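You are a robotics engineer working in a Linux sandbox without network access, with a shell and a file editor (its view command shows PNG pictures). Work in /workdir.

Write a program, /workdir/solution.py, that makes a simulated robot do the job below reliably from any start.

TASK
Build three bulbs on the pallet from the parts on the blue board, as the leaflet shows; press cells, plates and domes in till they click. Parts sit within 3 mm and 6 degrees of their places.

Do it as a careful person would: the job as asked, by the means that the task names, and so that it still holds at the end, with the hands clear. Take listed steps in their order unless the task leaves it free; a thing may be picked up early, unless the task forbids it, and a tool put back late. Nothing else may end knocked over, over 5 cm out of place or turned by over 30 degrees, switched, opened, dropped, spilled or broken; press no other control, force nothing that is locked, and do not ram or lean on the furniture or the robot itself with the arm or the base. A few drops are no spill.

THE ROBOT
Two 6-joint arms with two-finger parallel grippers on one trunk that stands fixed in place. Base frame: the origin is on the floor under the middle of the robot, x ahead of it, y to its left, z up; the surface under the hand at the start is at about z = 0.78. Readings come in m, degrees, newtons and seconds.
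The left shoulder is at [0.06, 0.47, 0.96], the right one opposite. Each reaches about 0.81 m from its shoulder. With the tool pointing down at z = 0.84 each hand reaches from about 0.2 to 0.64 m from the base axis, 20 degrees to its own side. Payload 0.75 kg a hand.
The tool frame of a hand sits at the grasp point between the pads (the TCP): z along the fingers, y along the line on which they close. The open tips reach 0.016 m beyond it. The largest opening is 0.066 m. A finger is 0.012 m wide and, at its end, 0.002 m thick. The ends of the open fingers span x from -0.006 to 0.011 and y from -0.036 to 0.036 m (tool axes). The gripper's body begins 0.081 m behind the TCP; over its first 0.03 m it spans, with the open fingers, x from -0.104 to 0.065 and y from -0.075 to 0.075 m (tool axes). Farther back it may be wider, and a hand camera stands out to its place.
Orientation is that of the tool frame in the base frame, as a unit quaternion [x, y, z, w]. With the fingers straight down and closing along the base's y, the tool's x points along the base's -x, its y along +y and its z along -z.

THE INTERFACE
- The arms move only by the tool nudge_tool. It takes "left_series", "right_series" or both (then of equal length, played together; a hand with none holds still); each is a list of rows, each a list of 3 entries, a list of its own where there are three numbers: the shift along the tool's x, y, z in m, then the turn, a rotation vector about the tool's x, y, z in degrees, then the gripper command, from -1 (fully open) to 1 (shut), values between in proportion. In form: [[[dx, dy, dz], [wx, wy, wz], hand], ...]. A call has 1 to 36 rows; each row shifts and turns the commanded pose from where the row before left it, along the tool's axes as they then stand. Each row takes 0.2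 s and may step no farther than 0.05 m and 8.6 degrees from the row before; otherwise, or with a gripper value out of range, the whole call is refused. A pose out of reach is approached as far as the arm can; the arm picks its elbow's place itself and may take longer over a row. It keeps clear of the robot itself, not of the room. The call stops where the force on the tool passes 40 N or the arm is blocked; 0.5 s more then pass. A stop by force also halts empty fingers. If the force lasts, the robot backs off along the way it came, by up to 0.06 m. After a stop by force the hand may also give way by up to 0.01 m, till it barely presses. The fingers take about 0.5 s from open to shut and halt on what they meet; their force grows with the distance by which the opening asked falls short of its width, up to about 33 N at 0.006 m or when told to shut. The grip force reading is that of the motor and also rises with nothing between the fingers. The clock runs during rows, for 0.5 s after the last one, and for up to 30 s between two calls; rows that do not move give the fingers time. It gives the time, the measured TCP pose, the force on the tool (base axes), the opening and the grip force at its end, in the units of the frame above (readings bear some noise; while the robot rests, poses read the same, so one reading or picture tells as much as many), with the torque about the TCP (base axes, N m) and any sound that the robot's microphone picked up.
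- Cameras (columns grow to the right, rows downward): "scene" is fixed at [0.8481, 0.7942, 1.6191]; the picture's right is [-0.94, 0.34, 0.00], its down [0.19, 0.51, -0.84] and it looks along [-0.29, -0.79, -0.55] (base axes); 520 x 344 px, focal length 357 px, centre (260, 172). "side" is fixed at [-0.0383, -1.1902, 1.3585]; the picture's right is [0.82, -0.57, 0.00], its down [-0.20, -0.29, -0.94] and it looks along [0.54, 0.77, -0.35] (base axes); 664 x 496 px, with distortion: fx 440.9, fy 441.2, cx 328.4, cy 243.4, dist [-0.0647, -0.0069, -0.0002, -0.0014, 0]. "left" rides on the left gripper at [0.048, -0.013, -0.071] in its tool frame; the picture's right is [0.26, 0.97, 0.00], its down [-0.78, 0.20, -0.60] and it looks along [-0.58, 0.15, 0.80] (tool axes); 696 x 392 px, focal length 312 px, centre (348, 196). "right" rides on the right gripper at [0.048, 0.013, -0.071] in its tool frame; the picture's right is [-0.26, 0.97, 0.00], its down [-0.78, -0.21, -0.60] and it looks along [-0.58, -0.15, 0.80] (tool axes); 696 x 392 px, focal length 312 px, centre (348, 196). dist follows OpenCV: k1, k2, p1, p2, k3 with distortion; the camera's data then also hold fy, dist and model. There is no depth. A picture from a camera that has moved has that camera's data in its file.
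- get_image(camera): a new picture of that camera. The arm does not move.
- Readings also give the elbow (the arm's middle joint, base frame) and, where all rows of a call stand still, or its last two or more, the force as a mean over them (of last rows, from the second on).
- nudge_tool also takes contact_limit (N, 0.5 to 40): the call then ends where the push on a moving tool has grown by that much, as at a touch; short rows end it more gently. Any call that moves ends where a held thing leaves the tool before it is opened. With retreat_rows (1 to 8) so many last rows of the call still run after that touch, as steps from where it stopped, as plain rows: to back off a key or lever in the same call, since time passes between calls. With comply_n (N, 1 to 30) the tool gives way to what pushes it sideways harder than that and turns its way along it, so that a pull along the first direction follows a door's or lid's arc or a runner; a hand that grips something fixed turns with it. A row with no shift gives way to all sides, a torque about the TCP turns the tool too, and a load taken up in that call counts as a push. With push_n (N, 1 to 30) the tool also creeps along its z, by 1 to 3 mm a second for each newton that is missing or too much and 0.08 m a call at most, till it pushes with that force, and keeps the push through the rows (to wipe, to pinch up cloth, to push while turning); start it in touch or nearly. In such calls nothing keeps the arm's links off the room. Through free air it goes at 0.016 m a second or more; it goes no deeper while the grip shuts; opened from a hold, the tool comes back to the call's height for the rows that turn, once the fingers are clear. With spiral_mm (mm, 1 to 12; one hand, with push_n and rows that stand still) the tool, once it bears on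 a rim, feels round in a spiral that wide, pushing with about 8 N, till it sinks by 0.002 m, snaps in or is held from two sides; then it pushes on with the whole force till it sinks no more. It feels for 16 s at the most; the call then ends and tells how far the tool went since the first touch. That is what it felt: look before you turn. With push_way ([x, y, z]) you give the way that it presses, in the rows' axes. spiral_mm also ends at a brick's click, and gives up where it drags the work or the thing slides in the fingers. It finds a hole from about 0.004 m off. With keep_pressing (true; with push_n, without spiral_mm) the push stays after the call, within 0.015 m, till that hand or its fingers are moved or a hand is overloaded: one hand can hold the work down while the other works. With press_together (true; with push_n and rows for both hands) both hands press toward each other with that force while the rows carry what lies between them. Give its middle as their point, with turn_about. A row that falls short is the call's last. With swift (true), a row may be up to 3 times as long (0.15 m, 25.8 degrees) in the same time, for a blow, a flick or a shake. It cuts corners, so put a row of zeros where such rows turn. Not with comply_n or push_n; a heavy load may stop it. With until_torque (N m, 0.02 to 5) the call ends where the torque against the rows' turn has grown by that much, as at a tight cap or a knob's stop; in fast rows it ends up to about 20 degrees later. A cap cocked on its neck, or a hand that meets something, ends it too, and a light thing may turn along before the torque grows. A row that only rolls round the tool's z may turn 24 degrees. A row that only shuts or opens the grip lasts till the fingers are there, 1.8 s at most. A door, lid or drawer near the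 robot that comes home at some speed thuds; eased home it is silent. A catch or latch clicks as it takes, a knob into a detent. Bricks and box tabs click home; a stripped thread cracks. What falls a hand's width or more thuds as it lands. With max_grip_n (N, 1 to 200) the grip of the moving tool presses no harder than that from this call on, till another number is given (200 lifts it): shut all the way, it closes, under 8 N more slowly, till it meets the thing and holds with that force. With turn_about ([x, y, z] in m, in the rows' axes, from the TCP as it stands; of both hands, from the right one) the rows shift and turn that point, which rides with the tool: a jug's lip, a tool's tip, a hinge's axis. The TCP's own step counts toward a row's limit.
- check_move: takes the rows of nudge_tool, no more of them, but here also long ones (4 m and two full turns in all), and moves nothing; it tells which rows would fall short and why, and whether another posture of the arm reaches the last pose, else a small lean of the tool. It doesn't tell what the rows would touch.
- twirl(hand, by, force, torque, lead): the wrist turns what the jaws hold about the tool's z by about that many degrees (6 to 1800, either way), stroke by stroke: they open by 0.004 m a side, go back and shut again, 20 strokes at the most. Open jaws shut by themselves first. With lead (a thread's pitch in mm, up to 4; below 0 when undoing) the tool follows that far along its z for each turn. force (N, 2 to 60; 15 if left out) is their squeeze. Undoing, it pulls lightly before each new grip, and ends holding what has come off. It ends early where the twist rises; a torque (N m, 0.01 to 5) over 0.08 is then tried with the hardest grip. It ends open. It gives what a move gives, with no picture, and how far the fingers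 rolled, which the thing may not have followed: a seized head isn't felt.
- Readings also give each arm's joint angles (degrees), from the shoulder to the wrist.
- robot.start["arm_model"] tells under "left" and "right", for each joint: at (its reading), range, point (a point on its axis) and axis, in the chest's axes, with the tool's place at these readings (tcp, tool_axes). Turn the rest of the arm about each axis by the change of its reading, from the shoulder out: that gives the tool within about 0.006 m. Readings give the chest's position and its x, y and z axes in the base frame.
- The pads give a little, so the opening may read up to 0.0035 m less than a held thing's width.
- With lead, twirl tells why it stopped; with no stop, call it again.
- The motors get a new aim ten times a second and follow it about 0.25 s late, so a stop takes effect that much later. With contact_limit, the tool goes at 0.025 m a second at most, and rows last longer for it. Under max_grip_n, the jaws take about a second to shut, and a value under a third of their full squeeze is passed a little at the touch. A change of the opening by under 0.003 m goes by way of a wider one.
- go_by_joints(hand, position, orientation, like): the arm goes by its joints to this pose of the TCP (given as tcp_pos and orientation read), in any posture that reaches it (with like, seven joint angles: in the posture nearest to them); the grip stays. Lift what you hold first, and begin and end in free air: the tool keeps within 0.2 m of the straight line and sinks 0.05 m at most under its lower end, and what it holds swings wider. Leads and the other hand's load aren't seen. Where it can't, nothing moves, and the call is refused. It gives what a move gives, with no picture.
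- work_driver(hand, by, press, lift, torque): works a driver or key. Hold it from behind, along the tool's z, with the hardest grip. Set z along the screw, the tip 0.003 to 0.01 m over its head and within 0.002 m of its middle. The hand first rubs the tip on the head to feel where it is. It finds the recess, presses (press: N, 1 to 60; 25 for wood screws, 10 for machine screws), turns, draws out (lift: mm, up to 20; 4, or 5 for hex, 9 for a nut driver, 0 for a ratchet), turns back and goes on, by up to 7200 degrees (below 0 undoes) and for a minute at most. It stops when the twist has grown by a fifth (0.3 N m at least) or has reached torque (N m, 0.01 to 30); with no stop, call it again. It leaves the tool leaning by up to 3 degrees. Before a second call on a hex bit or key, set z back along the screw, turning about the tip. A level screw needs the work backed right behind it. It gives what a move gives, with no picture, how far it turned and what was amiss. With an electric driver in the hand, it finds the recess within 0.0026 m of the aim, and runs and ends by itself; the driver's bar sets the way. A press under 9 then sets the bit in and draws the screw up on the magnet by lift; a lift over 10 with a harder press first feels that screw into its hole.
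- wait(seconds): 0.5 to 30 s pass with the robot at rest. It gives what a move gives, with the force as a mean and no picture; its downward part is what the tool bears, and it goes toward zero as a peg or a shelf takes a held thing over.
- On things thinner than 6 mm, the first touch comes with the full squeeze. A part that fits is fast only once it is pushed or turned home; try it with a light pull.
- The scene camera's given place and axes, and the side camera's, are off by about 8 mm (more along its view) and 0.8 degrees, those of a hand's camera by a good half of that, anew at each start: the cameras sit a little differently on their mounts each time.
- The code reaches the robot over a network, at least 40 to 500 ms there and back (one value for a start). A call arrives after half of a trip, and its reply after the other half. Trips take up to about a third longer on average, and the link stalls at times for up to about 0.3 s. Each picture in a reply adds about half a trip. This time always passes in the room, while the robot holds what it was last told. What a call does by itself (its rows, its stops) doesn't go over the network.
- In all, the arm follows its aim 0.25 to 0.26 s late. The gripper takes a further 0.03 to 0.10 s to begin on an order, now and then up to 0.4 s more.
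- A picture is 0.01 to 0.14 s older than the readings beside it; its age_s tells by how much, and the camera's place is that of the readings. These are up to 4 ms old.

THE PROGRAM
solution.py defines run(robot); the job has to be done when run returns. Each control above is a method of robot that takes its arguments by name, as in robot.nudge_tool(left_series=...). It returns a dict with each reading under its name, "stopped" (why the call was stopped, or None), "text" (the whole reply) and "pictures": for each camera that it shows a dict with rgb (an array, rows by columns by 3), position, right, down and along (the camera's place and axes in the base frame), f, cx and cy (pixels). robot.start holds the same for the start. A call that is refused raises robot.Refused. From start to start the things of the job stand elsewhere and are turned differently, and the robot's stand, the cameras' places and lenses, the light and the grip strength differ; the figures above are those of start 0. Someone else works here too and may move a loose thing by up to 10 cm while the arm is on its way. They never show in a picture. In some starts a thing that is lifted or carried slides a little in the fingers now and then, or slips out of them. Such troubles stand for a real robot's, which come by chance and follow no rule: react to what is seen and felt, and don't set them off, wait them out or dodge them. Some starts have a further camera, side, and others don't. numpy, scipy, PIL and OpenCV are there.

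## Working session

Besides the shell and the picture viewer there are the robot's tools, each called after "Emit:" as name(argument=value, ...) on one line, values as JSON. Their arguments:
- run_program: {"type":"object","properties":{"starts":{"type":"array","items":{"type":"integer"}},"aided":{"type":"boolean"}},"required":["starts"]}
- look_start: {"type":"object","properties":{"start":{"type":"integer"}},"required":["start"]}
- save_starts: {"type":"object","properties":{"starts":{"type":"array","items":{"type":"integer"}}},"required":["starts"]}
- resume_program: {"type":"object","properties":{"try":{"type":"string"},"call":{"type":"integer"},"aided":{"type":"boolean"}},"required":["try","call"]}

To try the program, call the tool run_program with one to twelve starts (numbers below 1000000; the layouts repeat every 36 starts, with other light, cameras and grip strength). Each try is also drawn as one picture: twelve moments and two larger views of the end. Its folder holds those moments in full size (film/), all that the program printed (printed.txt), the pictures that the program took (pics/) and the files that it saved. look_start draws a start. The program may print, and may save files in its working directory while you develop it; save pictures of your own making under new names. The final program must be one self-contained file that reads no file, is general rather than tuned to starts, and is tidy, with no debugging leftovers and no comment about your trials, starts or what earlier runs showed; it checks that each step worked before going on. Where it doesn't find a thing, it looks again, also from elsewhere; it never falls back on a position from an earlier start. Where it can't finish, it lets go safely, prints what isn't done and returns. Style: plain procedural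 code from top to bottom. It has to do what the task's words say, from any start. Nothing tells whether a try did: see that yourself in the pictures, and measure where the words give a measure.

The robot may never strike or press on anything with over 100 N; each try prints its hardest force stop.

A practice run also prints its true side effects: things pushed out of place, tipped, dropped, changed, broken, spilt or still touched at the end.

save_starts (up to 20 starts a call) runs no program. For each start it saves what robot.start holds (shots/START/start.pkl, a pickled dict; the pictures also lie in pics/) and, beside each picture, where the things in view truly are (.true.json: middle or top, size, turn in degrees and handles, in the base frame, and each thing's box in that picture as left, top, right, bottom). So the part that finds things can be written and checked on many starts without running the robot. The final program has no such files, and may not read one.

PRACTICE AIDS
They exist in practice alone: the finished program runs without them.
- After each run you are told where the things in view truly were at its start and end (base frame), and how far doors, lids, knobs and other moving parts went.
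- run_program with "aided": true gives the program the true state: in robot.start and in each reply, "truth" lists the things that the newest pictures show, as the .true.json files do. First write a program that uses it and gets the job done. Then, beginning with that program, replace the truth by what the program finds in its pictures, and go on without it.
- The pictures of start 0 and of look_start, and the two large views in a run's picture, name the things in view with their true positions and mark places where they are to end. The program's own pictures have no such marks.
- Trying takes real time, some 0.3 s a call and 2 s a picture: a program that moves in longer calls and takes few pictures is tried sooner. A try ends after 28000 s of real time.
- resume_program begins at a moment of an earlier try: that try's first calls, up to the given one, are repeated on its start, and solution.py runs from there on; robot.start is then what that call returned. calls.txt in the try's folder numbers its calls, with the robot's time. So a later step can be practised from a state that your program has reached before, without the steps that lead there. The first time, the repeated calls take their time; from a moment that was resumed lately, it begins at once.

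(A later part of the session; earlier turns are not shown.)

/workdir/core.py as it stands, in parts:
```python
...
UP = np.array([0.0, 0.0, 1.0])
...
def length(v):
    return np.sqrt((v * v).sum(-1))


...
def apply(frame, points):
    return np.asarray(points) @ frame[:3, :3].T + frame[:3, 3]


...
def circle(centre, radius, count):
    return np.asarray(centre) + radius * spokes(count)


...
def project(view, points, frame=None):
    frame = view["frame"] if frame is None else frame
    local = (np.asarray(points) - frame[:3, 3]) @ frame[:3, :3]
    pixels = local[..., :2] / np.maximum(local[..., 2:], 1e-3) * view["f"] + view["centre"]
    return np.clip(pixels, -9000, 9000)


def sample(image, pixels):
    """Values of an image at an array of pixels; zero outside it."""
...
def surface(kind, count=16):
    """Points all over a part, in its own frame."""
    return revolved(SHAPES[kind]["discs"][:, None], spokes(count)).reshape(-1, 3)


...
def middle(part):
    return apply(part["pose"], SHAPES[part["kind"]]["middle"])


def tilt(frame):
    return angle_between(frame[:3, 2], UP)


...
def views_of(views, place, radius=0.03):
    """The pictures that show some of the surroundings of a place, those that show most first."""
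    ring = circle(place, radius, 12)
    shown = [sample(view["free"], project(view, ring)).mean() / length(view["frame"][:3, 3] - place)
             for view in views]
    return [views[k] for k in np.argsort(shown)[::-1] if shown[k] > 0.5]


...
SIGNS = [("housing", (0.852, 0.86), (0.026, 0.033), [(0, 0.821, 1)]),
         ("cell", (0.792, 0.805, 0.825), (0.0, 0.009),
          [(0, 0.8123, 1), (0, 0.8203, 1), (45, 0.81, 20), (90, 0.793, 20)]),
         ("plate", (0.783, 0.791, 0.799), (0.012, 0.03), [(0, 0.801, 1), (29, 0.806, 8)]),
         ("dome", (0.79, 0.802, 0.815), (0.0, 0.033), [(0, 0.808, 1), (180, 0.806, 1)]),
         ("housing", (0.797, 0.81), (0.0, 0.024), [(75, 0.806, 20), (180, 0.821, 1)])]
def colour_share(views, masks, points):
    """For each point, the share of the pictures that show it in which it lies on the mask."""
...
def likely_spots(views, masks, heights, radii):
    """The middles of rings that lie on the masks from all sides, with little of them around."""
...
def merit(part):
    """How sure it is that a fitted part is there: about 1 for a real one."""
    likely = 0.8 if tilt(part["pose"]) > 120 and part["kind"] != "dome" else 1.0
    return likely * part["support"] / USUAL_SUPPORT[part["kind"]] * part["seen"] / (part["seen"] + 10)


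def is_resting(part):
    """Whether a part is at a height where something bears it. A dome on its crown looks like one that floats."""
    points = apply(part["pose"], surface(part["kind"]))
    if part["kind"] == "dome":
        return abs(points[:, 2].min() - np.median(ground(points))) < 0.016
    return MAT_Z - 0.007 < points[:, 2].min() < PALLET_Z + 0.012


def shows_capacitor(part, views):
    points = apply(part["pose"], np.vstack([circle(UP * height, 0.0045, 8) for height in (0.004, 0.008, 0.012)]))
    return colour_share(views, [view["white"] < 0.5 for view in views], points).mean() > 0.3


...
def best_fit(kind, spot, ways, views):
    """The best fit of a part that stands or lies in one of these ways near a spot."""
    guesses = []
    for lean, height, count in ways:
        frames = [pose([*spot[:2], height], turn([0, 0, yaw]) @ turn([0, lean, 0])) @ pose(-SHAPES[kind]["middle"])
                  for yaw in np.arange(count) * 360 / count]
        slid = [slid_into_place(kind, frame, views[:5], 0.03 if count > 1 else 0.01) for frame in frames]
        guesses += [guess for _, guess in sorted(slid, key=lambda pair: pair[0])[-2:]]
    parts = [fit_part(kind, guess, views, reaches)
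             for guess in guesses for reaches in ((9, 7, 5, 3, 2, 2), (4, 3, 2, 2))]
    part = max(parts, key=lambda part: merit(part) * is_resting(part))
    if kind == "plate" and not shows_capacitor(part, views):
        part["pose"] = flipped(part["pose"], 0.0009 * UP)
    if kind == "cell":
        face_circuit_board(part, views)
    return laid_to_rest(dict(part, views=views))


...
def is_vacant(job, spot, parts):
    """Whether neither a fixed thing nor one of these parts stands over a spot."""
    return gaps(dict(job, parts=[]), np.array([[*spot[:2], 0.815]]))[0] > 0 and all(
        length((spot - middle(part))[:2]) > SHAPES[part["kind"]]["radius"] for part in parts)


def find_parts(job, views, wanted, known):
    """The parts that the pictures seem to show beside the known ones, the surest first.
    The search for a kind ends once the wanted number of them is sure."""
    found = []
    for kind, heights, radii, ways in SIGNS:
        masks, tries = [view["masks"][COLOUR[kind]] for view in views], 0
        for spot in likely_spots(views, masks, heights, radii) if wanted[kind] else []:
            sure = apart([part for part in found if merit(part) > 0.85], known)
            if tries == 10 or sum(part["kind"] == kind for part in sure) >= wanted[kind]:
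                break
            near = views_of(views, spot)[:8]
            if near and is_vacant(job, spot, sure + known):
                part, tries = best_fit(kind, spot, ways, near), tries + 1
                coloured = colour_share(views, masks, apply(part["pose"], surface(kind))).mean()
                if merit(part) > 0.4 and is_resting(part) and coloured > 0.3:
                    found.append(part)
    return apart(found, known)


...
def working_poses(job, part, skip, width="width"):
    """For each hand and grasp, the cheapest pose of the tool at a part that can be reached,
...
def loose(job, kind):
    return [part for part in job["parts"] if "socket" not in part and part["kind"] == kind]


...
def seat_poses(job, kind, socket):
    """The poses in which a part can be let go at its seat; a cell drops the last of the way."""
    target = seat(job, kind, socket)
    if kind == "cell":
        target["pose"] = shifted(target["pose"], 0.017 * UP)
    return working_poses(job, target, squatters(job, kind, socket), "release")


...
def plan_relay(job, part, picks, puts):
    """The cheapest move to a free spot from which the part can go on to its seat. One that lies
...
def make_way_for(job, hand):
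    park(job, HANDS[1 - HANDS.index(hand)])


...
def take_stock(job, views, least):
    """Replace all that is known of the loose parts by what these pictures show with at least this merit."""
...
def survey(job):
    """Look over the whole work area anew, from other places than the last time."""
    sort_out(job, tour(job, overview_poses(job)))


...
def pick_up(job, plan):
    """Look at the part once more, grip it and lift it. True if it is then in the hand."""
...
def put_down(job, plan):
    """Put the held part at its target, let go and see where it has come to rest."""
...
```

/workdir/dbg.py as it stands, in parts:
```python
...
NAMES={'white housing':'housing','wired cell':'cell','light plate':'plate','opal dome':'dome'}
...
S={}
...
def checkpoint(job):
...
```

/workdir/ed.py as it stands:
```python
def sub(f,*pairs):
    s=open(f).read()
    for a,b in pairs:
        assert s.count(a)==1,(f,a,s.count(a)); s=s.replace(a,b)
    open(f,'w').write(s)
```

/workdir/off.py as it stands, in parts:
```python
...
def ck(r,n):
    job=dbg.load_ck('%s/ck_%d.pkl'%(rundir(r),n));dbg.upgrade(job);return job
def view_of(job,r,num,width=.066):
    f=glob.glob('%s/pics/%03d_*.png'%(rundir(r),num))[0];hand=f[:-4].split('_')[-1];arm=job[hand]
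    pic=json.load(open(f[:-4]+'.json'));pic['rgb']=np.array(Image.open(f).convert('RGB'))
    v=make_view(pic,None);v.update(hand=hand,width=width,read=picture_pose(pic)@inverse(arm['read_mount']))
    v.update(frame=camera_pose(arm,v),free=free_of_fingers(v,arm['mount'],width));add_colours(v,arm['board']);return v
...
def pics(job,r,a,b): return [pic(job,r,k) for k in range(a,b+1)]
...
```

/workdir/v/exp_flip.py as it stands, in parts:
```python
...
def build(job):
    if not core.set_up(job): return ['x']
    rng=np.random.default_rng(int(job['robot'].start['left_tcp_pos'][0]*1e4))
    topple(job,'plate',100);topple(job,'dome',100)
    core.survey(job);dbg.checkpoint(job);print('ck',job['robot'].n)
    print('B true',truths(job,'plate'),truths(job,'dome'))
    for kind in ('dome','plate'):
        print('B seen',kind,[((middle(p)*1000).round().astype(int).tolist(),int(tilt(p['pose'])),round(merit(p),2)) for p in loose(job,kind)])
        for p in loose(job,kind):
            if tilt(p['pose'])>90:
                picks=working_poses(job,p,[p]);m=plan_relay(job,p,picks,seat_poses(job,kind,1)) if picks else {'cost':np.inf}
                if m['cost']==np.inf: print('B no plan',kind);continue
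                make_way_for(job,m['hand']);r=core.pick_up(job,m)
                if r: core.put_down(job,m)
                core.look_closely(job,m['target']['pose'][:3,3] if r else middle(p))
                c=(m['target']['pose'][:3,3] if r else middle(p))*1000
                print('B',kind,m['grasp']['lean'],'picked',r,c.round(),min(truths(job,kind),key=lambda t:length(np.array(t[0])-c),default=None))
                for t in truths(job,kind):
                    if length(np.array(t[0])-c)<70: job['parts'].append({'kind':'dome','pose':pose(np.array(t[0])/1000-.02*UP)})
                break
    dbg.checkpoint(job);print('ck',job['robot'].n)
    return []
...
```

View /workdir/v/a.png

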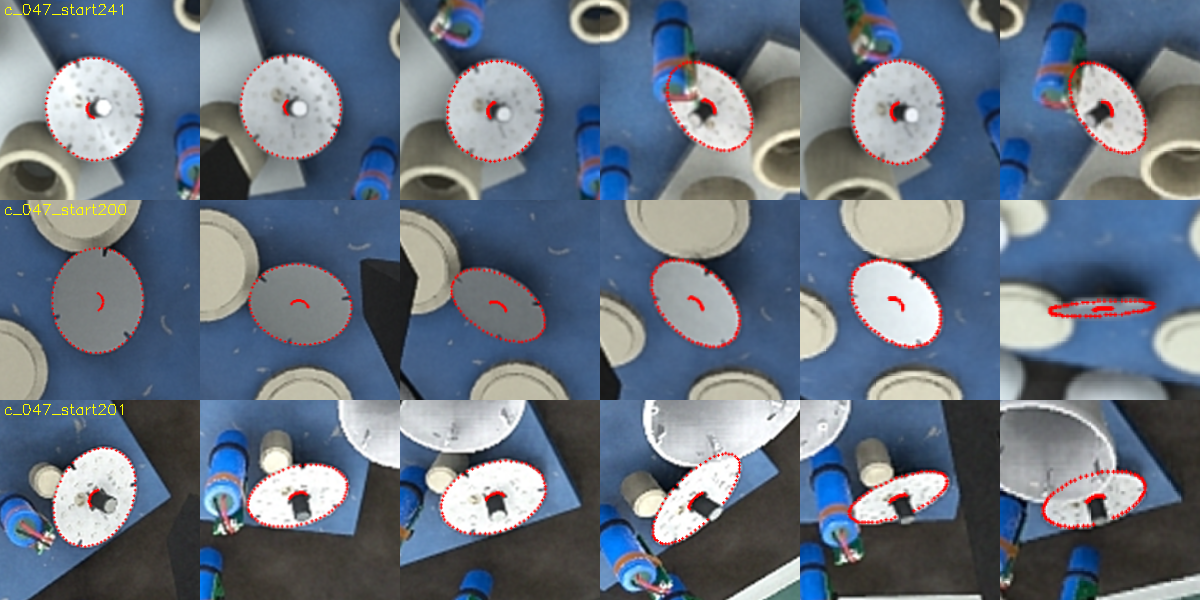

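```bash
cd /workdir; cat src/4_plan.py; cat src/6_do.py
```

```text
# ---------------------------------------------------------------- keeping clear

def box_points(low, high, step):
    """Points on the faces of a box."""
    grid = np.stack(np.meshgrid(*[np.linspace(a, b, int((b - a) / step) + 2) for a, b in zip(low, high)]), -1)
    return grid[((grid == low) | (grid == high)).any(-1)]


# The gripper in the tool's frame: its carriage, its two cameras and its wrist; and one finger.
GRIPPER_BODY = np.vstack([box_points((-0.03, -0.075, -0.1), (0.03, 0.075, -0.055), 0.02),
                          box_points((0.04, -0.035, -0.095), (0.065, 0.035, -0.065), 0.02),
                          box_points((-0.108, -0.03, -0.135), (-0.055, 0.03, -0.085), 0.02),
                          box_points((-0.035, -0.04, -0.24), (0.035, 0.04, -0.12), 0.035)])
FINGER = np.vstack([(1 - share) * corners[:4] + share * corners[4:] for share in np.linspace(0, 1, 7)
                    for corners in (FINGER_WEDGE, (FINGER_WEDGE + FINGER_WEDGE[[2, 3, 1, 0, 6, 7, 5, 4]]) / 2)])
# The table, the board, and what stands behind and beside the work: the belt's things, the press, the trays.
FURNITURE = np.array([((-0.16, -9, 0), (9, 9, MAT_Z)),
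                      ((-BOARD_HALF[0], -BOARD_HALF[1], 0), (*BOARD_HALF, BOARD_Z)),
                      ((0.315, -9, 0), (9, 9, 0.9)), ((0.22, -9, 0), (9, -0.22, 0.87)), ((0.29, -9, 0), (9, -0.1, 9)),
                      ((-0.16, -9, 0), (9, -0.57, 0.85)), ((-0.16, 0.62, 0), (9, 9, 0.87))])
# The slab that the robot's arms stand on, in the robot's frame.
SLAB = ((-9, -0.6, 0), (0.195, 0.6, 0.84))


def gripper_points(width):
    finger = FINGER + [0, width / 2, 0]
    return np.vstack([GRIPPER_BODY, finger, finger * [1, -1, 1]])


def socket_top(job, socket):
    return apply(job["pallet"], SOCKETS[socket])


def gaps(job, points, skip=(), furniture=FURNITURE):
    """About how far each point is from the nearest thing, the parts to be skipped aside."""
    gap = np.min([gap_to_box(points, *box) for box in furniture] + [
        gap_to_leaflet(job["leaflet"], points), gap_to_box(apply(inverse(job["left"]["base"]), points), *SLAB)], axis=0)
    low = points[..., 2] < 0.96
    if low.any():
        spots = points[low]
        bounds = spots.min(0) - 0.09, spots.max(0) + 0.09
        near = [gap[low], gap_to_box(apply(inverse(job["pallet"]), spots) - [PALLET_X, 0, 0],
                                     (-PALLET_HALF[0], -PALLET_HALF[1], 0), (*PALLET_HALF, PALLET_Z))]
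        posts = HOLDERS + [(top[:2], SOCKET_RADII[0], top[2]) for top in apply(job["pallet"], SOCKETS)]
        near += [np.maximum(np.hypot(spots[:, 0] - x, spots[:, 1] - y) - radius, spots[:, 2] - top)
                 for (x, y), radius, top in posts
                 if bounds[0][0] < x < bounds[1][0] and bounds[0][1] < y < bounds[1][1]]
        near += [gap_to_part(part, spots) for part in job["parts"]
                 if not any(part is other for other in skip) and gap_to_box(middle(part), *bounds) < 0]
        gap[low] = np.min(near, axis=0)
    return gap


def room_for(job, tool, width, skip):
    """The room that is left at a pose of the tool, on the way to it and where the tips sweep as they shut, beyond
    a margin that grows from the tips on. It shrinks if one survey after the other has found no way to go on."""
    sweep = np.linspace(0.27, 0.5, 6)[:, None] * [0, width, 0]
    points = np.r_[gripper_points(width), FINGERTIP + sweep, FINGERTIP - sweep]
    margins = np.minimum(0.0015 + 0.08 * (FINGERTIP[2] - points[:, 2]), 0.012) / max(job["surveys"], 1)
    return (gaps(job, apply(tool, [points, points - 0.02 * UP]), skip) - margins).min()


# ---------------------------------------------------------------- ways to hold the parts

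HOVER = 0.045


def make_grasp(kind, spot, depth, lean, widths, grip, force, reads):
    """Fingers that move along the part's y at a spot of it, lean about that line and reach so deep past it;
    their openings before and after, the grip that takes hold and its force, and what opening then reads."""
    axes = pointing(0, lean)
    tip = np.array(spot) + depth * axes[:, 2]
    return {"kind": kind, "tool": pose(tip - axes @ FINGERTIP, axes), "spot": np.array(spot), "lean": lean,
            "width": widths[0], "release": widths[1], "grip": grip, "force": force, "reads": reads}


# A housing is held by fingers spread inside its mouth, or by its neck; a plate by its capacitor,
# or across its edges if it is upside down.
GRASPS = ([make_grasp("housing", (0.00032 * lean, 0, 0.053), 0, lean, (0.002, 0.002), -1, 200, (0.026, 0.06))
           for lean in (-20, -10, 0, 10, 20, 30)]
          + [make_grasp("housing", (0, 0, 0.042), 0.002, lean, (0.064, 0.064), 1, 20, (0.033, 0.056))
             for lean in (-90, -75, -65, 65, 75, 90)]
          + [make_grasp("cell", (0, 0, 0.06), 0.003, lean, (0.04, 0.032), 1, 200, (0.015, 0.027))
             for lean in (-75, -60, -45, -30, -15, 0, 15, 30, 45, 60, 75)]
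          + [make_grasp("cell", (0, 0, height), 0.003, lean, (0.036, 0.032), 1, 200, (0.015, 0.027))
             for height in (0.012, 0.036, 0.056) for lean in (-88, 88)]
          + [make_grasp("plate", (0, 0, 0.0088), 0.003, lean, (0.026, 0.026), 1, 200, (0.007, 0.013))
             for lean in (-30, -15, 0, 15, 30, 45)]
          + [make_grasp("plate", (0, 0, 0.001), 0.004, lean, (FULL_OPENING, FULL_OPENING), 1, 10, (0.048, 0.062))
             for lean in (-118, -108, 108, 118, 128)]
          + [make_grasp("dome", DOME_CENTRE, depth, lean, (FULL_OPENING, FULL_OPENING), 1, 15, (0.052, 0.0652))
             for depth, leans in ((-0.005, (-30, -15, 0, 15, 30, 45)), (0.003, (-115, -108, 115, 122, 128)))
             for lean in leans]
          + [make_grasp("press", (0, 0, 0.004 * abs(np.sin(np.radians(lean)))), 0, lean, (0, 0), 1, 200, ())
             for lean in (-30, -15, 0, 15, 30, 42, 52)])
SPINS = np.array([pose(rotation=turn([0, 0, spin])) for spin in range(0, 360, 10)])


def backed_off(tool, distance=HOVER):
    return shifted(tool, -distance * tool[:3, 2])


def strain(arm, tools):
    """What it costs the arm to work at poses: it is least exact when stretched or near its limits."""
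    reach, twist, bend, roll = posture(arm, tools)
    excesses = np.array([(reach - 0.51) / 0.035, (0.25 - reach) / 0.03, (abs(twist) - 40) / 40, (35 - bend) / 10,
                         (bend - 108) / 8, (abs(roll) - 130) / 20, abs(roll) / 150,
                         angle_between(tools[..., :3, 2], -UP) / 45])
    return np.where(reachable(arm, tools), (np.maximum(excesses, 0) ** 2).sum(0), np.inf)


def awkwardness(job, part, grasp, tools):
    """What speaks against a grasp at its spins round a part: one finger lower than the other, a finger on
    a cell's circuit board, a cell that the camera sees end on, and failures there before."""
    cost = (grasp["lean"] / 90) ** 2 + 6 * tools[:, 2, 1] ** 2 + np.where(tools[:, 2, 2] < -0.15, 0, np.inf)
    if part.get("sided"):
        cost += 3 * SPINS[:, 1, 0] ** 2
    if part["kind"] == "cell" and -40 < grasp["lean"] < 0:
        cost += 5
    for failed in job["failed"]:
        cost += 3 * ((length(tools[:, :3, 3] - failed[:3, 3]) < 0.02) & (abs(tools[:, :3, 1] @ failed[:3, 1]) > 0.9))
    return cost


def working_poses(job, part, skip, width="width"):
    """For each hand and grasp, the cheapest pose of the tool at a part that can be reached,
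    left again and is clear of everything: {(hand, number of the grasp): (cost, pose, part)}."""
    best = {}
    for number, grasp in enumerate(GRASPS):
        for hand in HANDS if grasp["kind"] == part["kind"] else ():
            tools = part["pose"] @ SPINS @ grasp["tool"]
            costs = strain(job[hand], tools) + awkwardness(job, part, grasp, tools)
            costs[~reachable(job[hand], shifted(tools, 0.03 * UP), stretch=0.6)] = np.inf
            least = 20
            for k in np.argsort(costs):
                if costs[k] >= least:
                    break
                room = room_for(job, tools[k], grasp[width], skip)
                cost = costs[k] + 4 * max(1 - room / 0.006, 0) ** 2
                if room > 0 and cost < least:
                    least, best[hand, number] = cost, (cost, tools[k], part)
    return best


# ---------------------------------------------------------------- planning a move

# The height of each part's foot in a finished bulb.
SEAT_Z = {"housing": 0.813, "cell": 0.803, "plate": 0.879, "dome": 0.883}
RELAY_COST = 5.0
# The tilt at which a part is laid down, and how far over the board: a plate or a dome then tips onto its foot.
LAYING = {"housing": (73, 0), "cell": (92, 0), "plate": (56, 0.015), "dome": (53, 0.02)}


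def seated(job, kind=None):
    return [part for part in job["parts"] if "socket" in part and kind in (None, part["kind"])]


def loose(job, kind):
    return [part for part in job["parts"] if "socket" not in part and part["kind"] == kind]


def open_sockets(job, kind):
    return [socket for socket in range(3) if all(part["socket"] != socket for part in seated(job, kind))]


def kind_due(job):
    """The kind of part whose turn it is; None once all are in."""
    return next((kind for kind in KINDS if open_sockets(job, kind)), None)


def seat(job, kind, socket):
    """Where a part belongs in one of the bulbs."""
    return {"kind": kind, "pose": pose([*socket_top(job, socket)[:2], SEAT_Z[kind]]), "socket": socket}


def squatters(job, kind, socket):
    """The loose parts of a kind that lie askew on their seat in a bulb."""
    return [part for part in loose(job, kind) if overlap(part, seat(job, kind, socket))]


def seat_poses(job, kind, socket):
    """The poses in which a part can be let go at its seat; a cell drops the last of the way."""
    target = seat(job, kind, socket)
    if kind == "cell":
        target["pose"] = shifted(target["pose"], 0.017 * UP)
    return working_poses(job, target, squatters(job, kind, socket), "release")


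def least_cost(poses):
    return min([cost for cost, _, _ in poses.values()], default=np.inf)


def can_give_way(part, grasp):
    """A lying housing slides off fingers that spread in it; a standing one tips when its neck is gripped."""
    return part["kind"] == "housing" and (grasp["grip"] < 0) == (tilt(part["pose"]) > 45)


def cheapest(picks, puts):
    """The cheapest hand and grasp that serve both ends of a move."""
    moves = [{"cost": cost + 15 * can_give_way(part, GRASPS[key[1]]) + puts[key][0], "hand": key[0],
              "grasp": GRASPS[key[1]], "pick": tool, "part": part, "put": puts[key][1], "target": puts[key][2]}
             for key, (cost, tool, part) in picks.items() if key in puts]
    return min(moves, key=lambda option: option["cost"], default={"cost": np.inf})


def free_spots(job, part, attitude, spacing):
    """Poses of a part in this attitude on the bare board with room around, the roomiest in each stretch of it."""
    kind = part["kind"]
    body = apply(attitude, np.r_[surface(kind, 32), surface(kind, 32) * [0.5, 0.5, 1]][::3])
    base = body[body[:, 2] < body[:, 2].min() + 0.002]
    xs, ys = np.meshgrid(np.arange(-0.12, 0.121, 0.01), np.arange(-0.36, 0.361, 0.012))
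    places = np.stack([xs, ys, np.full_like(xs, BOARD_Z - min(body[:, 2].min(), 0))], -1).reshape(-1, 3)
    places = places[on_board(places[:, None] + base, -0.012).all(1)]
    places = places[gaps(job, places[:, None] + body[::40], [part], furniture=[]).min(1) > 0.005]
    rooms = gaps(job, places[:, None] + body, [part], furniture=[]).min(1)
    spots = []
    for k in np.argsort(-rooms):
        if rooms[k] > 0.005 and all(length(places[k] - spot["pose"][:3, 3]) > spacing for spot in spots):
            spots.append({"kind": kind, "pose": shifted(attitude, places[k]), "room": rooms[k]})
    return spots


def relay_poses(job, part, spots, puts):
    """The poses in which to leave a part at one of these spots; their cost includes taking it on from there."""
    best = {}
    for spot in spots:
        there = working_poses(job, spot, [part])
        onward = cheapest(there, puts)["cost"] + 3 * max(1 - spot["room"] / 0.015, 0) + RELAY_COST
        for key, (cost, tool, _) in there.items():
            if cost + onward < best.get(key, (np.inf,))[0]:
                best[key] = (cost + onward, tool, spot)
    return best


def plan_relay(job, part, picks, puts):
    """The cheapest move to a free spot from which the part can go on to its seat. One that lies
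    or is upside down, and is hard to stand up at once, is first laid down elsewhere."""
    stands = relay_poses(job, part, free_spots(job, part, np.eye(4), 0.055), puts)
    plans = [cheapest(picks, stands)]
    if plans[0]["cost"] > 4 * RELAY_COST and tilt(part["pose"]) > 30:
        lean, height = LAYING[part["kind"]]
        spots = [dict(spot, pose=shifted(spot["pose"], height * UP)) for spin in SPINS[::3]
                 for spot in free_spots(job, part, spin @ pose(rotation=turn([0, lean, 0])), 0.12)]
        plans.append(cheapest(picks, relay_poses(job, part, spots, stands)))
    return min(plans, key=lambda plan: plan["cost"])


def plan_move(job, kind):
    """The next move that brings a part of this kind into or nearer to its seat. A lying part that can go
    straight there comes first, while there is the most room; else the hardest seat."""
    parts, sockets = loose(job, kind), open_sockets(job, kind)
    parts, sockets = next(((squatters(job, kind, socket), [socket]) for socket in sockets
                           if squatters(job, kind, socket)), (parts, sockets))
    picks = [working_poses(job, part, [part]) for part in parts]
    puts = [seat_poses(job, kind, socket) for socket in sockets]
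    direct = [[cheapest(pick, put) for put in puts] for pick in picks]
    pairs = zip(*linear_sum_assignment([[min(option["cost"], 15) for option in row] for row in direct]))
    order = [(tilt(parts[i]["pose"]) > 45 and direct[i][j]["cost"] < 15, least_cost(puts[j]), i, j) for i, j in pairs]
    for _, _, i, j in sorted(order, reverse=True):
        best = dict(direct[i][j], target=seat(job, kind, sockets[j]))
        if best["cost"] > RELAY_COST + 4 and picks[i] and puts[j]:
            best = min(best, plan_relay(job, parts[i], picks[i], puts[j]), key=lambda option: option["cost"])
        if best["cost"] < np.inf:
            return best
    return None


def plan_rescue(job, kind):
    """A move that fetches a later part from where the seated parts of this kind would shut it in."""
    others = [part for part in job["parts"] if "socket" in part or part["kind"] != kind]
    later = dict(job, parts=others + [seat(job, kind, socket) for socket in open_sockets(job, kind)])
    for part in others:
        if "socket" in part or length(middle(part) - socket_top(job, 1)) > 0.25:
            continue
        now = working_poses(job, part, [part])
        if least_cost(working_poses(later, part, [part])) > least_cost(now) + 4:
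            crowded = dict(later, parts=later["parts"] + loose(job, kind))
            plan = plan_relay(crowded, part, now, seat_poses(later, part["kind"], 1))
            if plan["cost"] < np.inf:
                return plan
    return None
# ---------------------------------------------------------------- picking up

def aligned(frame, onto):
    """The frame moved onto another's origin and axis, with as little spin as can be."""
    return pose(onto[:3, 3], turn_onto(frame[:3, 2], onto[:3, 2]) @ frame[:3, :3])


def forget(job, part):
    job["parts"] = [other for other in job["parts"] if other is not part]


def refit(part, view):
    """Sharpen a part's pose with a new picture, or follow it if it has been shifted a little.
    False if the picture does not show the part there."""
    kind, views = part["kind"], [view] + part.get("views", [])[:5]
    stayed = fit_part(kind, part["pose"], views, (5, 3, 2, 2), (0.002, 0.002, 0.001, 3, 3, 3))
    here = merit(fit_part(kind, stayed["pose"], [view], (2, 2), (0.0004, 0.0004, 0.0004, 0.5, 0.5, 0.5)))
    moved = max([fit_part(kind, part["pose"], [view], reaches, (0.005, 0.005, 0.0004, 1, 1, 5))
                 for reaches in ((25, 16, 12, 8, 5, 3, 2, 2), (9, 5, 3, 2, 2))], key=merit)
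    if max(here, merit(moved)) < 0.55:
        return False
    part.update(laid_to_rest(dict(stayed, views=views) if here > 0.75 * merit(moved) else dict(moved, views=[view])))
    return True


def take_hold(job, hand):
    """Shut on a part or spread in it. A housing creeps off fingers that spread hard, so those then ease."""
    grasp = job[hand]["held"]["grasp"]
    set_grip(job, hand, grasp["grip"], max_grip_n=grasp["force"])
    if grasp["grip"] < 0:
        set_grip(job, hand, grip_for(opening(job, hand) + 0.0015))


def is_holding(job, hand):
    """Whether the fingers halt where the part is; eased ones have to feel for it."""
    if job[hand]["held"]["grasp"]["grip"] < 0:
        take_hold(job, hand)
    return fingers_halted(job, hand)


def fingers_halted(job, hand):
    low, high = job[hand]["held"]["grasp"]["reads"]
    return low < opening(job, hand) < high


def check_hold(job, hand):
    """Measure how the part sits in the fingers; False if the picture does not show that.
    The part is taken to have slid only if that fits clearly better."""
    held = job[hand]["held"]
    view = dict(look(job, hand), frame=job[hand]["mount"])
    swing = 0.5 if held["kind"] == "dome" else 6
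    searches = (0.001, (4, 3, 2, 2)), (0.003, (12, 8, 5, 3, 2, 2)), (0.006, (30, 20, 12, 7, 4, 2, 2))
    fits = [fit_part(held["kind"], held["pose"], [view], reaches, (shift, 0.0007, shift, swing, swing, swing),
                     held["grasp"]["spot"]) for shift, reaches in searches]
    fit = max(fits, key=lambda fit: merit(fit) + 0.08 * (fit is fits[0]))
    if merit(fit) > 0.4:
        held["pose"] = fit["pose"]
    return merit(fit) > 0.4


def let_go(job, hand, width):
    """Stop pushing, bring the fingers to this opening and draw them back."""
    arm, read = job[hand], read_pose(job["reply"], hand)
    arm.update(held=None, slack=np.zeros(6))
    send(job, hand, rows_along(arm, read, [read]) + still_rows(2, arm["grip"]) + still_rows(3, grip_for(width)))
    clear = shifted(backed_off(tool_pose(job, hand), 0.01), 0.01 * UP)
    move(job, hand, clear, shifted(backed_off(clear, 0.025), 0.015 * UP), pace=0.008)


def grip_part(job, plan):
    """Bring the fingers round the part, where it was last seen, and take hold. True if they then halt on it."""
    hand, grasp, part = plan["hand"], plan["grasp"], plan["part"]
    tool = aligned(plan["pick"] @ inverse(grasp["tool"]), part["pose"]) @ grasp["tool"]
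    if not settle(job, hand, tool, FINGERTIP, tool[:3, 2], (0.0013, 0.0015), 11):
        return False
    job[hand]["held"] = {"kind": part["kind"], "pose": inverse(tool_pose(job, hand)) @ part["pose"], "grasp": grasp}
    take_hold(job, hand)
    return fingers_halted(job, hand)


def lift(job, hand):
    """Lift what is held. A housing's neck tapers, so there the opening tells how far it has slid."""
    held = job[hand]["held"]
    if not move(job, hand, shifted(tool_pose(job, hand), 0.04 * UP), pace=0.007) or not fingers_halted(job, hand):
        return False
    if held["kind"] == "housing" and held["grasp"]["grip"] > 0:
        height = np.interp(opening(job, hand) / 2 + 0.0005, *SHAPES["housing"]["corners"].T)
        held["pose"] = held["pose"] @ pose(UP * max(0.0465 - height, 0))
    return True


def pick_up(job, plan):
    """Look at the part once more, grip it and lift it. True if it is then in the hand."""
    hand, grasp, part = plan["hand"], plan["grasp"], plan["part"]
    job[hand]["grip"] = grip_for(grasp["width"])
    expected = apply(part["pose"], grasp["spot"][2] * UP)
    if travel(job, hand, backed_off(plan["pick"])) and refit(part, look(job, hand)):
        if length(apply(part["pose"], grasp["spot"][2] * UP) - expected) > 0.008:
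            return False
        if grip_part(job, plan) and lift(job, hand):
            forget(job, part)
            check_hold(job, hand)
            return True
        let_go(job, hand, grasp["width"])
    job["failed"].append(plan["pick"])
    job["in doubt"] = True
    return False


# ---------------------------------------------------------------- putting down

RIM_Z = SEAT_Z["housing"] + SHAPES["housing"]["height"]
# For each kind of part, how high its foot is when it is lined up just clear of its seat, where it is then sent
# to touch it, when it has surely entered it and at the deepest that it is pressed; and the most force to use.
FITTING = {"housing": (0.826, 0.815, 0.8185, 0.815, 3), "cell": (0.827, 0.817, 0.8175, 0.8145, 2),
           "plate": (0.888, 0.881, 0, 0.875, 11), "dome": (0.889, 0.885, 0, 0.879, 11)}
# Where to aim, one try after the other, if a part does not go in.
AIMS = np.r_[np.zeros((2, 3)), 0.0015 * spokes(3), -0.0025 * spokes(3)]
PRESS_HEIGHT = {"cell": 0.073, "plate": 0.015, "dome": 0.04}


def held_pose(job, hand):
    return tool_pose(job, hand) @ job[hand]["held"]["pose"]


def tool_for(job, plan, height):
    """The tool's pose at which the held part stands as its target does, over where it is aimed and at this height."""
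    held = job[plan["hand"]]["held"]["pose"]
    place = pose([*plan["aim"][:2], height], plan["target"]["pose"][:3, :3])
    return aligned(plan["put"] @ held, place) @ inverse(held)


def lower(job, plan, height, within, tries, free=True):
    hand = plan["hand"]
    return settle(job, hand, tool_for(job, plan, height), job[hand]["held"]["pose"][:3, 3], -UP, within, tries, free)


def press(job, hand, target, point, most):
    """Press a point of the tool down to its place at the target, the harder the longer it is held up,
    till it is there or something clicks."""
    clicks, force, before = job["clicks"], 2.0, np.inf
    for _ in range(16):
        height = -miss_at(job, hand, target, point)[2]
        force, before = force * (1.55 if height > before - 0.0007 else 1), height
        if height < 0 or force > 1.1 * most or not bear_down(job, hand, target, point, force) or job["clicks"] > clicks:
            break


def bring_over(job, plan):
    """Carry the part to just above its target, and measure its hold again there. False if that fails."""
    hand, target = plan["hand"], plan["target"]
    height = target["pose"][2, 3]
    if "socket" in target:
        height = SOCKETS[0][2] if target["kind"] == "housing" else RIM_Z
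    if not travel(job, hand, tool_for(job, plan, height + 0.02)) or not fingers_halted(job, hand):
        return False
    return check_hold(job, hand) or is_holding(job, hand)


def put_in(job, plan):
    """Lower the held part to its target; press a plate or a dome till it clicks. True if it may be let go."""
    hand, kind, clicks = plan["hand"], plan["target"]["kind"], job["clicks"]
    if "socket" not in plan["target"]:
        if lower(job, plan, plan["aim"][2] + 0.005, (0.002, 0.002), 8):
            lower(job, plan, plan["aim"][2] - 0.001, (0.003, 0.001), 3, free=False)
        return True
    clear, touch, entered, deepest, force = FITTING[kind]
    lower(job, plan, clear, (0.001, 0.0016), 11)
    lower(job, plan, touch, (0.003, 0.002), 1, free=False)
    if job["clicks"] == clicks and fingers_halted(job, hand):
        press(job, hand, tool_for(job, plan, deepest), job[hand]["held"]["pose"][:3, 3], force)
    return job["clicks"] > clicks or held_pose(job, hand)[2, 3] < entered


def check_seat(job, part, socket):
    """See whether a part that has been left at a bulb is squarely in its seat, askew on it or gone."""
    fit = fit_on_seat(job, part["kind"], socket, look_closely(job, middle(part)))
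    if merit(fit) > 0.6:
        forget(job, part)
        job["parts"].append(fit)
    else:
        part.pop("socket", None)
        job["in doubt"] = True


def try_target(job, plan):
    """Try the held part at its target, aiming a little differently after each miss, till it is in or lost.
    A housing sits ever worse in the fingers, so it is soon left in its socket's mouth to be taken anew."""
    hand, is_housing = plan["hand"], plan["target"]["kind"] == "housing"
    for attempt in range(len(AIMS)):
        plan["aim"] = plan["target"]["pose"][:3, 3] + AIMS[job["misses"] % len(AIMS)]
        if not fingers_halted(job, hand):
            break
        if bring_over(job, plan):
            job["misses"] = 0 if put_in(job, plan) else job["misses"] + 1
            stretched = not reachable(job[hand], tool_pose(job, hand), stretch=0.565)
            if job["misses"] == 0 or is_housing and (attempt >= 3 or stretched):
                break


def put_down(job, plan):
    """Put the held part at its target, let go and see where it has come to rest."""
    hand, target, clicks = plan["hand"], plan["target"], job["clicks"]
    try_target(job, plan)
    lost = not fingers_halted(job, hand)
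    part = dict(target, pose=aligned(held_pose(job, hand), target["pose"]), sided=plan["part"].get("sided"))
    in_housing = target["kind"] == "cell" and "socket" in target and not lost
    let_go(job, hand, opening(job, hand) + 0.007 if in_housing else plan["grasp"]["width"])
    part["home"] = job["clicks"] > clicks
    if lost and not part["home"] or abs(plan["grasp"]["lean"]) > 90:
        job["in doubt"] = True
        return
    job["parts"].append(part)
    if "socket" in part:
        if part["kind"] == "housing":
            check_seat(job, part, part["socket"])
    elif not refit(part, look(job, hand)):
        job["in doubt"] = not any(refit(part, view) for view in look_closely(job, middle(part)))


def hover_over(job, part, socket):
    """Bring shut fingers over a bulb. Gives the hand, or None if none gets there, and its pose
    with the tips where the top of the part belongs."""
    top = shifted(seat(job, part["kind"], socket)["pose"], PRESS_HEIGHT[part["kind"]] * UP)
    poses = working_poses(job, {"kind": "press", "pose": top}, [part])
    if not poses:
        return None, top
    (hand, _), (_, tool, _) = min(poses.items(), key=lambda item: item[1][0])
    make_way_for(job, hand)
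    job[hand]["grip"] = 1.0
    return hand if travel(job, hand, shifted(tool, 0.026 * UP)) else None, tool


def press_home(job, part):
    """Press on a part's top with shut fingers. If it does not click, look how it lies,
    unless it has now been seen in its seat and pressed three times."""
    clicks, socket = job["clicks"], part["socket"]
    hand, tool = hover_over(job, part, socket)
    if hand:
        settle(job, hand, shifted(tool, 0.004 * UP), FINGERTIP, -UP, (0.0015, 0.002), 7)
        press(job, hand, shifted(tool, -0.013 * UP), FINGERTIP, 18)
        move(job, hand, shifted(tool, 0.036 * UP), pace=0.01)
    part["home"] = job["clicks"] > clicks
    if part["home"]:
        return
    job["failed"].append(tool)
    job["pressed"] += [(part["kind"], socket)] * ("support" in part)
    if job["pressed"].count((part["kind"], socket)) < 3:
        check_seat(job, part, socket)
    else:
        print(f"The {part['kind']} of bulb {socket + 1} is in its seat, but no click was heard.")
        job["clicks"] += 1
        part["home"] = True


def stir(job, cell, socket):
    """Run shut fingers round the inside of a housing, so that a cell that sticks askew in it comes free and drops."""
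    job["stirred"].append(socket)
    hand, tool = hover_over(job, cell, socket)
    if hand:
        away = unit((socket_top(job, socket) - apply(cell["pose"], 0.06 * UP)) * [1, 1, 0])
        angles, sense = np.arange(0, 401, 20), (-1) ** len(job["stirred"])
        radii = np.interp(angles, (0, 90, 320, 400), (0.012, 0.02, 0.02, 0.012))
        ring = [shifted(tool, 0.005 * tool[:3, 2] * [1, 1, 0] + radius * turn(sense * angle * UP) @ away)
                for angle, radius in zip(angles, radii)]
        if settle(job, hand, ring[0], FINGERTIP, -UP, (0.002, 0.0015), 7):
            follow(job, hand, [pose_to_read(job[hand], place) for place in ring], free=False)
        move(job, hand, shifted(tool_pose(job, hand), 0.036 * UP), pace=0.01)
    check_seat(job, cell, socket)


def straighten(job, dome, centre):
    """Take a bulb that sticks askew in its socket by its dome, whose centre is seen here, and stand it upright."""
    target = seat(job, "dome", dome["socket"])
    seen = {"kind": "dome", "pose": pose(centre - DOME_CENTRE)}
    plan = cheapest(*[working_poses(job, part, [dome]) for part in (seen, target)])
    if plan["cost"] == np.inf:
        return
    hand = plan["hand"]
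    plan.update(put=plan["pick"], aim=target["pose"][:3, 3])
    make_way_for(job, hand)
    job[hand]["grip"] = -1.0
    travel(job, hand, backed_off(plan["pick"]))
    look(job, hand)
    if grip_part(job, plan):
        lower(job, plan, held_pose(job, hand)[2, 3], (0.0015, 0.003), 5, free=False)
        press(job, hand, tool_for(job, plan, SEAT_Z["dome"] - 0.001), job[hand]["held"]["pose"][:3, 3], 5)
    let_go(job, hand, FULL_OPENING)
```

```bash
cd /workdir; python3 - <<'EOF'
from ed import sub
sub('src/3_parts.py',
('''def shows_capacitor(part, views):
    points = apply(part["pose"], np.vstack([circle(UP * height, 0.0045, 8) for height in (0.004, 0.008, 0.012)]))
    return colour_share(views, [view["white"] < 0.5 for view in views], points).mean() > 0.3
''','''def capacitor_share(part, views):
    """How much of the place of a plate's capacitor is far darker than the plate."""
    face = apply(part["pose"], circle(0.0014 * UP, 0.02, 16))
    dark = [view["white"] < 0.65 * np.median(sample(view["white"], project(view, face))) for view in views]
    points = apply(part["pose"], np.vstack([circle(UP * height, 0.0045, 8) for height in (0.004, 0.008, 0.012)]))
    return colour_share(views, dark, points).mean()
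'''),
('''not shows_capacitor(part, views):''','''capacitor_share(part, views) < 0.2:'''),
('''    The search for a kind ends once the wanted number of them is sure."""''','''    The search for a kind ends once the wanted number of them is sure, and goes on longer in a repeated survey."""'''),
('''if tries == 10 or''','''if tries == 10 + 15 * job["surveys"] or'''))
EOF
./build.sh; cat > /tmp/c.py <<'EOF'
import sys; sys.path.insert(0,'/workdir')
from off import *
import core
L=open('/workdir/v/all.txt').read().split()
out=[]
for x in L:
    r,n=x.split(':')
    try: job=ck(r,int(n))
    except Exception as e: print(x,e);continue
    out+= [round(capacitor_share(p,p['views']),2) for p in loose(job,'plate') if p['views']]
print(sorted(out))
for r,n,a,spot in (('047_start241',130,29,(6,79)),('047_start200',112,27,(-9,-288)),('047_start201',134,29,(91,341))):
    job=ck(r,n);V=pics(job,r,a,a+19);job['surveys']=1
    import time;t=time.time()
    take_stock(job,V,.4)
    print(r,time.time()-t,[(p['kind'][0],(middle(p)[:2]*1000).round().astype(int).tolist(),int(tilt(p['pose'])),round(merit(p),2),round(capacitor_share(p,p['views']),2)) for p in job['parts'] if p['kind'] in('plate','dome')])
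EOF
python3 /tmp/c.py
```

```text
[np.float64(0.47), np.float64(0.5), np.float64(0.51), np.float64(0.51), np.float64(0.52), np.float64(0.53), np.float64(0.54), np.float64(0.55), np.float64(0.55), np.float64(0.56), np.float64(0.56), np.float64(0.57), np.float64(0.57), np.float64(0.58), np.float64(0.58), np.float64(0.58), np.float64(0.58), np.float64(0.58), np.float64(0.59), np.float64(0.59), np.float64(0.59), np.float64(0.59), np.float64(0.59), np.float64(0.6), np.float64(0.6), np.float64(0.6), np.float64(0.6), np.float64(0.61), np.float64(0.61), np.float64(0.62), np.float64(0.62), np.float64(0.62), np.float64(0.62), np.float64(0.62), np.float64(0.63), np.float64(0.63), np.float64(0.63), np.float64(0.63), np.float64(0.63), np.float64(0.63), np.float64(0.63), np.float64(0.64), np.float64(0.64), np.float64(0.64), np.float64(0.64), np.float64(0.64), np.float64(0.64), np.float64(0.65), np.float64(0.65), np.float64(0.66), np.float64(0.66), np.float64(0.66), np.float64(0.66), np.float64(0.66), np.float64(0.66), np.float64(0.67), np.float64(0.67), np.float64(0.67), np.float64(0.67), np.float64(0.67), np.float64(0.67), np.float64(0.68), np.float64(0.68), np.float64(0.68), np.float64(0.68), np.float64(0.68), np.float64(0.68), np.float64(0.68), np.float64(0.68), np.float64(0.69), np.float64(0.7), np.float64(0.7), np.float64(0.7), np.float64(0.71), np.float64(0.71), np.float64(0.71), np.float64(0.72), np.float64(0.72), np.float64(0.72), np.float64(0.72), np.float64(0.73), np.float64(0.73), np.float64(0.73), np.float64(0.73), np.float64(0.73), np.float64(0.74), np.float64(0.76), np.float64(0.77), np.float64(0.77), np.float64(0.77), np.float64(0.78), np.float64(0.78), np.float64(0.78)]
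047_start241 14.130638837814331 [('p', [-42, -222], 15, 1.01, np.float64(0.69)), ('p', [6, 79], 36, 0.99, np.float64(0.53)), ('p', [-99, -20], 12, 0.98, np.float64(0.61)), ('d', [-7, -116], 178, 0.97, np.float64(0.0)), ('d', [-55, -327], 0, 0.96, np.float64(0.0)), ('d', [156, -279], 0, 0.94, np.float64(0.0))]
047_start200 18.4885356426239 [('p', [-99, -241], 13, 1.0, np.float64(0.63)), ('p', [-90, -111], 15, 0.94, np.float64(0.61)), ('p', [-8, -287], 151, 0.51, np.float64(0.28)), ('d', [19, -421], 0, 1.04, np.float64(0.0)), ('d', [-80, -416], 0, 1.0, np.float64(0.0)), ('d', [175, -269], 0, 0.95, np.float64(0.0))]
047_start201 18.54570698738098 [('p', [47, -220], 1, 0.97, np.float64(0.65)), ('p', [91, 341], 26, 0.88, np.float64(0.81)), ('p', [-53, -110], 16, 0.8, np.float64(0.74)), ('d', [77, -419], 0, 1.01, np.float64(0.0)), ('d', [-22, -153], 167, 0.95, np.float64(0.0)), ('d', [-64, -266], 5, 0.91, np.float64(0.0))]
```

```bash
cd /workdir; python3 - <<'EOF'
from ed import sub
sub('src/3_parts.py',
('''capacitor_share(part, views) < 0.2:''','''capacitor_share(part, views) < 0.28:'''),
('''0.8 if tilt(part["pose"]) > 120 and''','''0.8 if tilt(part["pose"]) > 160 and'''))
EOF
./build.sh
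cat > solution.py <<'EOF'
import sys; sys.path.insert(0,'/workdir')
import dbg,core
from core import *
from dbg import log,S
def truths(job,kind): return [(((np.array(t['centre'])-S['b0'])*1000).round().astype(int).tolist(),t['tilt']) for t in job['robot'].truth if dbg.NAMES.get(t['name'])==kind]
def build(job):
    job['surveys']=1;core.survey(job);kind='plate'
    for rep in range(3):
        print('B seen',kind,[((middle(p)*1000).round().astype(int).tolist(),int(tilt(p['pose'])),round(merit(p),2)) for p in loose(job,kind)],truths(job,kind))
        P=[p for p in loose(job,kind) if tilt(p['pose'])>90]
        if not P: break
        p=P[0];dbg.checkpoint(job);print('ck',job['robot'].n)
        picks=working_poses(job,p,[p]);m=plan_relay(job,p,picks,seat_poses(job,kind,1)) if picks else {'cost':np.inf}
        if m['cost']==np.inf: print('B no plan',len(picks));break
        make_way_for(job,m['hand']);r=core.pick_up(job,m)
        if r: core.put_down(job,m)
        print('B',m['grasp']['lean'],'picked',r,m['target']['pose'][:3,3]*1000)
        if r and rep: break
        core.survey(job)
    return []
core.build=build
def run(robot):
    dbg.S['cap']=330
    dbg.run(robot,resume=('047_start200',112))
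EOF
cp solution.py v/exp_flip2.py
```

```text
(no output)
```

Emit:
resume_program(try="047_start200", call=112, aided=true)

```text
start 200: the program ran to its end; ended at 413 s after 51 calls; force stops 0; side effects: none; picture: runs/048_start200/film.png
truly, at the start (base frame, m): white housing middle [0.41, 0.101, 0.824], turned -161.0 degrees; white housing middle [0.546, 0.216, 0.816], turned -95.0 degrees; white housing middle [0.327, 0.237, 0.824], turned 174.0 degrees; wired cell middle [0.246, -0.05, 0.817], turned -48.0 degrees; light plate middle [0.305, -0.135, 0.804], turned -90.0 degrees; opal dome middle [0.295, -0.516, 0.8], turned -16.0 degrees; wired cell middle [0.268, 0.025, 0.825], turned 178.0 degrees; light plate middle [0.285, -0.211, 0.802], turned -3.0 degrees; opal dome middle [0.394, -0.521, 0.8], turned 8.0 degrees; wired cell middle [0.289, 0.138, 0.825], turned 49.0 degrees; light plate middle [0.276, -0.341, 0.801], turned -85.0 degrees; opal dome middle [0.537, -0.422, 0.8], turned -98.0 degrees; blue kit board middle [0.375, -0.1, 0.796], turned -90.0 degrees; bulb pallet middle [0.433, -0.1, 0.816], turned -90.0 degrees; bulb leaflet middle [0.62, -0.11, 0.913], turned -91.0 degrees
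truly, at the end (base frame, m): white housing middle [0.41, 0.101, 0.824], turned -161.0 degrees; white housing middle [0.546, 0.216, 0.816], turned -95.0 degrees; white housing middle [0.327, 0.237, 0.824], turned 174.0 degrees; wired cell middle [0.246, -0.05, 0.817], turned -48.0 degrees; light plate middle [0.366, -0.388, 0.797], turned -37.0 degrees; opal dome middle [0.295, -0.516, 0.8], turned -16.0 degrees; wired cell middle [0.268, 0.025, 0.825], turned 178.0 degrees; light plate middle [0.285, -0.211, 0.802], turned -3.0 degrees; opal dome middle [0.394, -0.521, 0.8], turned 8.0 degrees; wired cell middle [0.289, 0.138, 0.825], turned 49.0 degrees; light plate middle [0.276, -0.341, 0.801], turned -85.0 degrees; opal dome middle [0.55, -0.369, 0.8], turned -91.0 degrees; battery middle [0.288, -0.73, 0.793], turned -4.0 degrees; driver board middle [0.362, -0.732, 0.786], turned to -0.0 degrees (shut 0.0, open 170.0); driver board middle [0.309, -0.75, 0.786], turned to -0.0 degrees (shut 0.0, open 170.0); battery middle [0.387, -0.754, 0.793], turned 174.0 degrees
truly, parts that move: driver board turns from 0 (shut) to 170 (open) degrees: -0 at the start, -0 to -0 on the way, -0 at the end; driver board turns from 0 (shut) to 170 (open) degrees: -0 at the start, -0 to -0 on the way, -0 at the end; driver board turns from 0 (shut) to 170 (open) degrees: -0 at the start, -0 to -0 on the way, -0 at the end; green press button slides from 0 (shut) to 5 (open) mm: -0 at the start, -0 to -0 on the way, -0 at the end; press ram slides from 0 (shut) to 105 (open) mm: 0 at the start, 0 to 0 on the way, 0 at the end; battery lead turns from 0 (shut) to 110 (open) degrees: 0 at the start, 0 to 0 on the way, 0 at the end
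B seen plate [([-99, -241, 802], 14, 1.01), ([-90, -111, 803], 14, 0.94)] [([-9, -288, 797], 152), ([-90, -111, 802], 14), ([-99, -241, 801], 13)]
All three bulbs are built.
END h0 c0 p0 d0 calls 163 t 413 cpu 32 MB 306
```

```bash
cd /workdir; cat runs/048_start200/log.txt | cut -c1-300 | tail -8; ls runs/048_start200/ runs/048_start200/pics | tr '\n' ' '; cat > /tmp/c.py <<'EOF'
import sys; sys.path.insert(0,'/workdir')
from off import *
import core
job=ck('047_start200',112)
F=sorted(glob.glob('/workdir/runs/048_start200/pics/*.png'));nums=[int(os.path.basename(f).split('_')[0]) for f in F]
V=[view_of(job,'048_start200',n) for n in nums if n>0][-23:]
spot=np.array([-9,-288,800])/1000
masks=[v['masks']['white'] for v in V]
kind,heights,radii,ways=SIGNS[2]
S=likely_spots(V,masks,heights,radii)
print('n spots',len(S),[ (i,(s*1000).round().astype(int).tolist(),is_vacant(job,s,[])) for i,s in enumerate(S) if length((s-spot)[:2])<.04])
near=views_of(V,spot)[:8]
p=best_fit('plate',spot,ways,near)
print('  fit',middle(p)*1000,tilt(p['pose']),merit(p),is_resting(p),colour_share(V,masks,apply(p['pose'],surface('plate'))).mean())
for v in near: print(np.median(sample(v['white'],project(v,apply(p['pose'],circle(0*UP,.02,12))))),np.median(sample(v['white'],project(v,apply(p['pose'],circle(0*UP,.036,12))))))
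EOF
python3 /tmp/c.py
```

```text
    arrive l [ 1.4  0.8  0.7 -0.3 -0.3  0.1] bias [ 0.3 -1.2  0.5 -0.2 -1.6 -0.1]
    arrive l [-1.0 -2.3 -5.8 -0.0  1.6 -0.2] bias [-0.2 -0.3  1.0 -0.3 -1.3 -0.4]
    arrive r [ 5.7  3.1 10.2  0.8 -1.4  0.3] bias [-0.2 -1.2 -0.1  0.4 -1.5 -0.2]
    onseat housing 0 views 6 merit 0.16 False [ 0.3 -4.3 11.6] tilt 18.4 
    onseat housing 1 views 6 merit 0.16 False [1.8 1.1 8.0] tilt 15.1 
    onseat housing 2 views 6 merit 0.15 False [4.4 0.6 7.1] tilt 15.8 
stock h [-48 337] t1 m0.96 | h [ 35 201] t0 m0.95 | h [170 315] t0 m0.90 | c [-106  125] t0 m0.99 | c [-130   51] t0 m0.97 | c [-87 236] t0 m0.94 | p [ -99 -241] t14 m1.01 | p [ -90 -111] t15 m0.94 | d [  19 -421] t0 m1.07 | d [ -80 -416] t0 m1.02 | d [ 175 -269] t0 m0.99
    arrive r [ -4.0   2.2 -10.1   0.3   1.8  -0.2] bias [ 0.1 -0.9  1.6  0.5 -1.8  0.4]
runs/048_start200/: calls.txt film film.png log.txt pics printed.txt solution.py  runs/048_start200/pics: 141_right.json 141_right.png 145_left.json 145_left.png 147_left.json 147_left.png 149_left.json 149_left.png 151_left.json 151_left.png 153_left.json 153_left.png 156_left.json 156_left.png 158_left.json 158_left.png 160_left.json 160_left.png 162_left.json 162_left.png 166_right.json 166_right.png 168_right.json 168_right.png 170_right.json 170_right.png 172_right.json 172_right.png 174_right.json 174_right.png 177_right.json 177_right.png 179_right.json 179_right.png 181_right.json 181_right.png 183_right.json 183_right.png 186_right.json 186_right.png 188_right.json 188_right.png 192_left.json 192_left.png 194_left.json 194_left.png 197_right.json 197_right.png n spots 66 []
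  fit [  -8.2 -287.3  797.5] 151.63504583782975 0.6505399370922393 True 0.639785544065094
0.5648633 0.34549743
0.49047557 0.3344049
0.5373988 0.3681472
0.6736195 0.3681196
1.0671332 0.38123673
0.4799431 0.47450882
0.49498773 0.48885065
0.67531955 0.3550471
```

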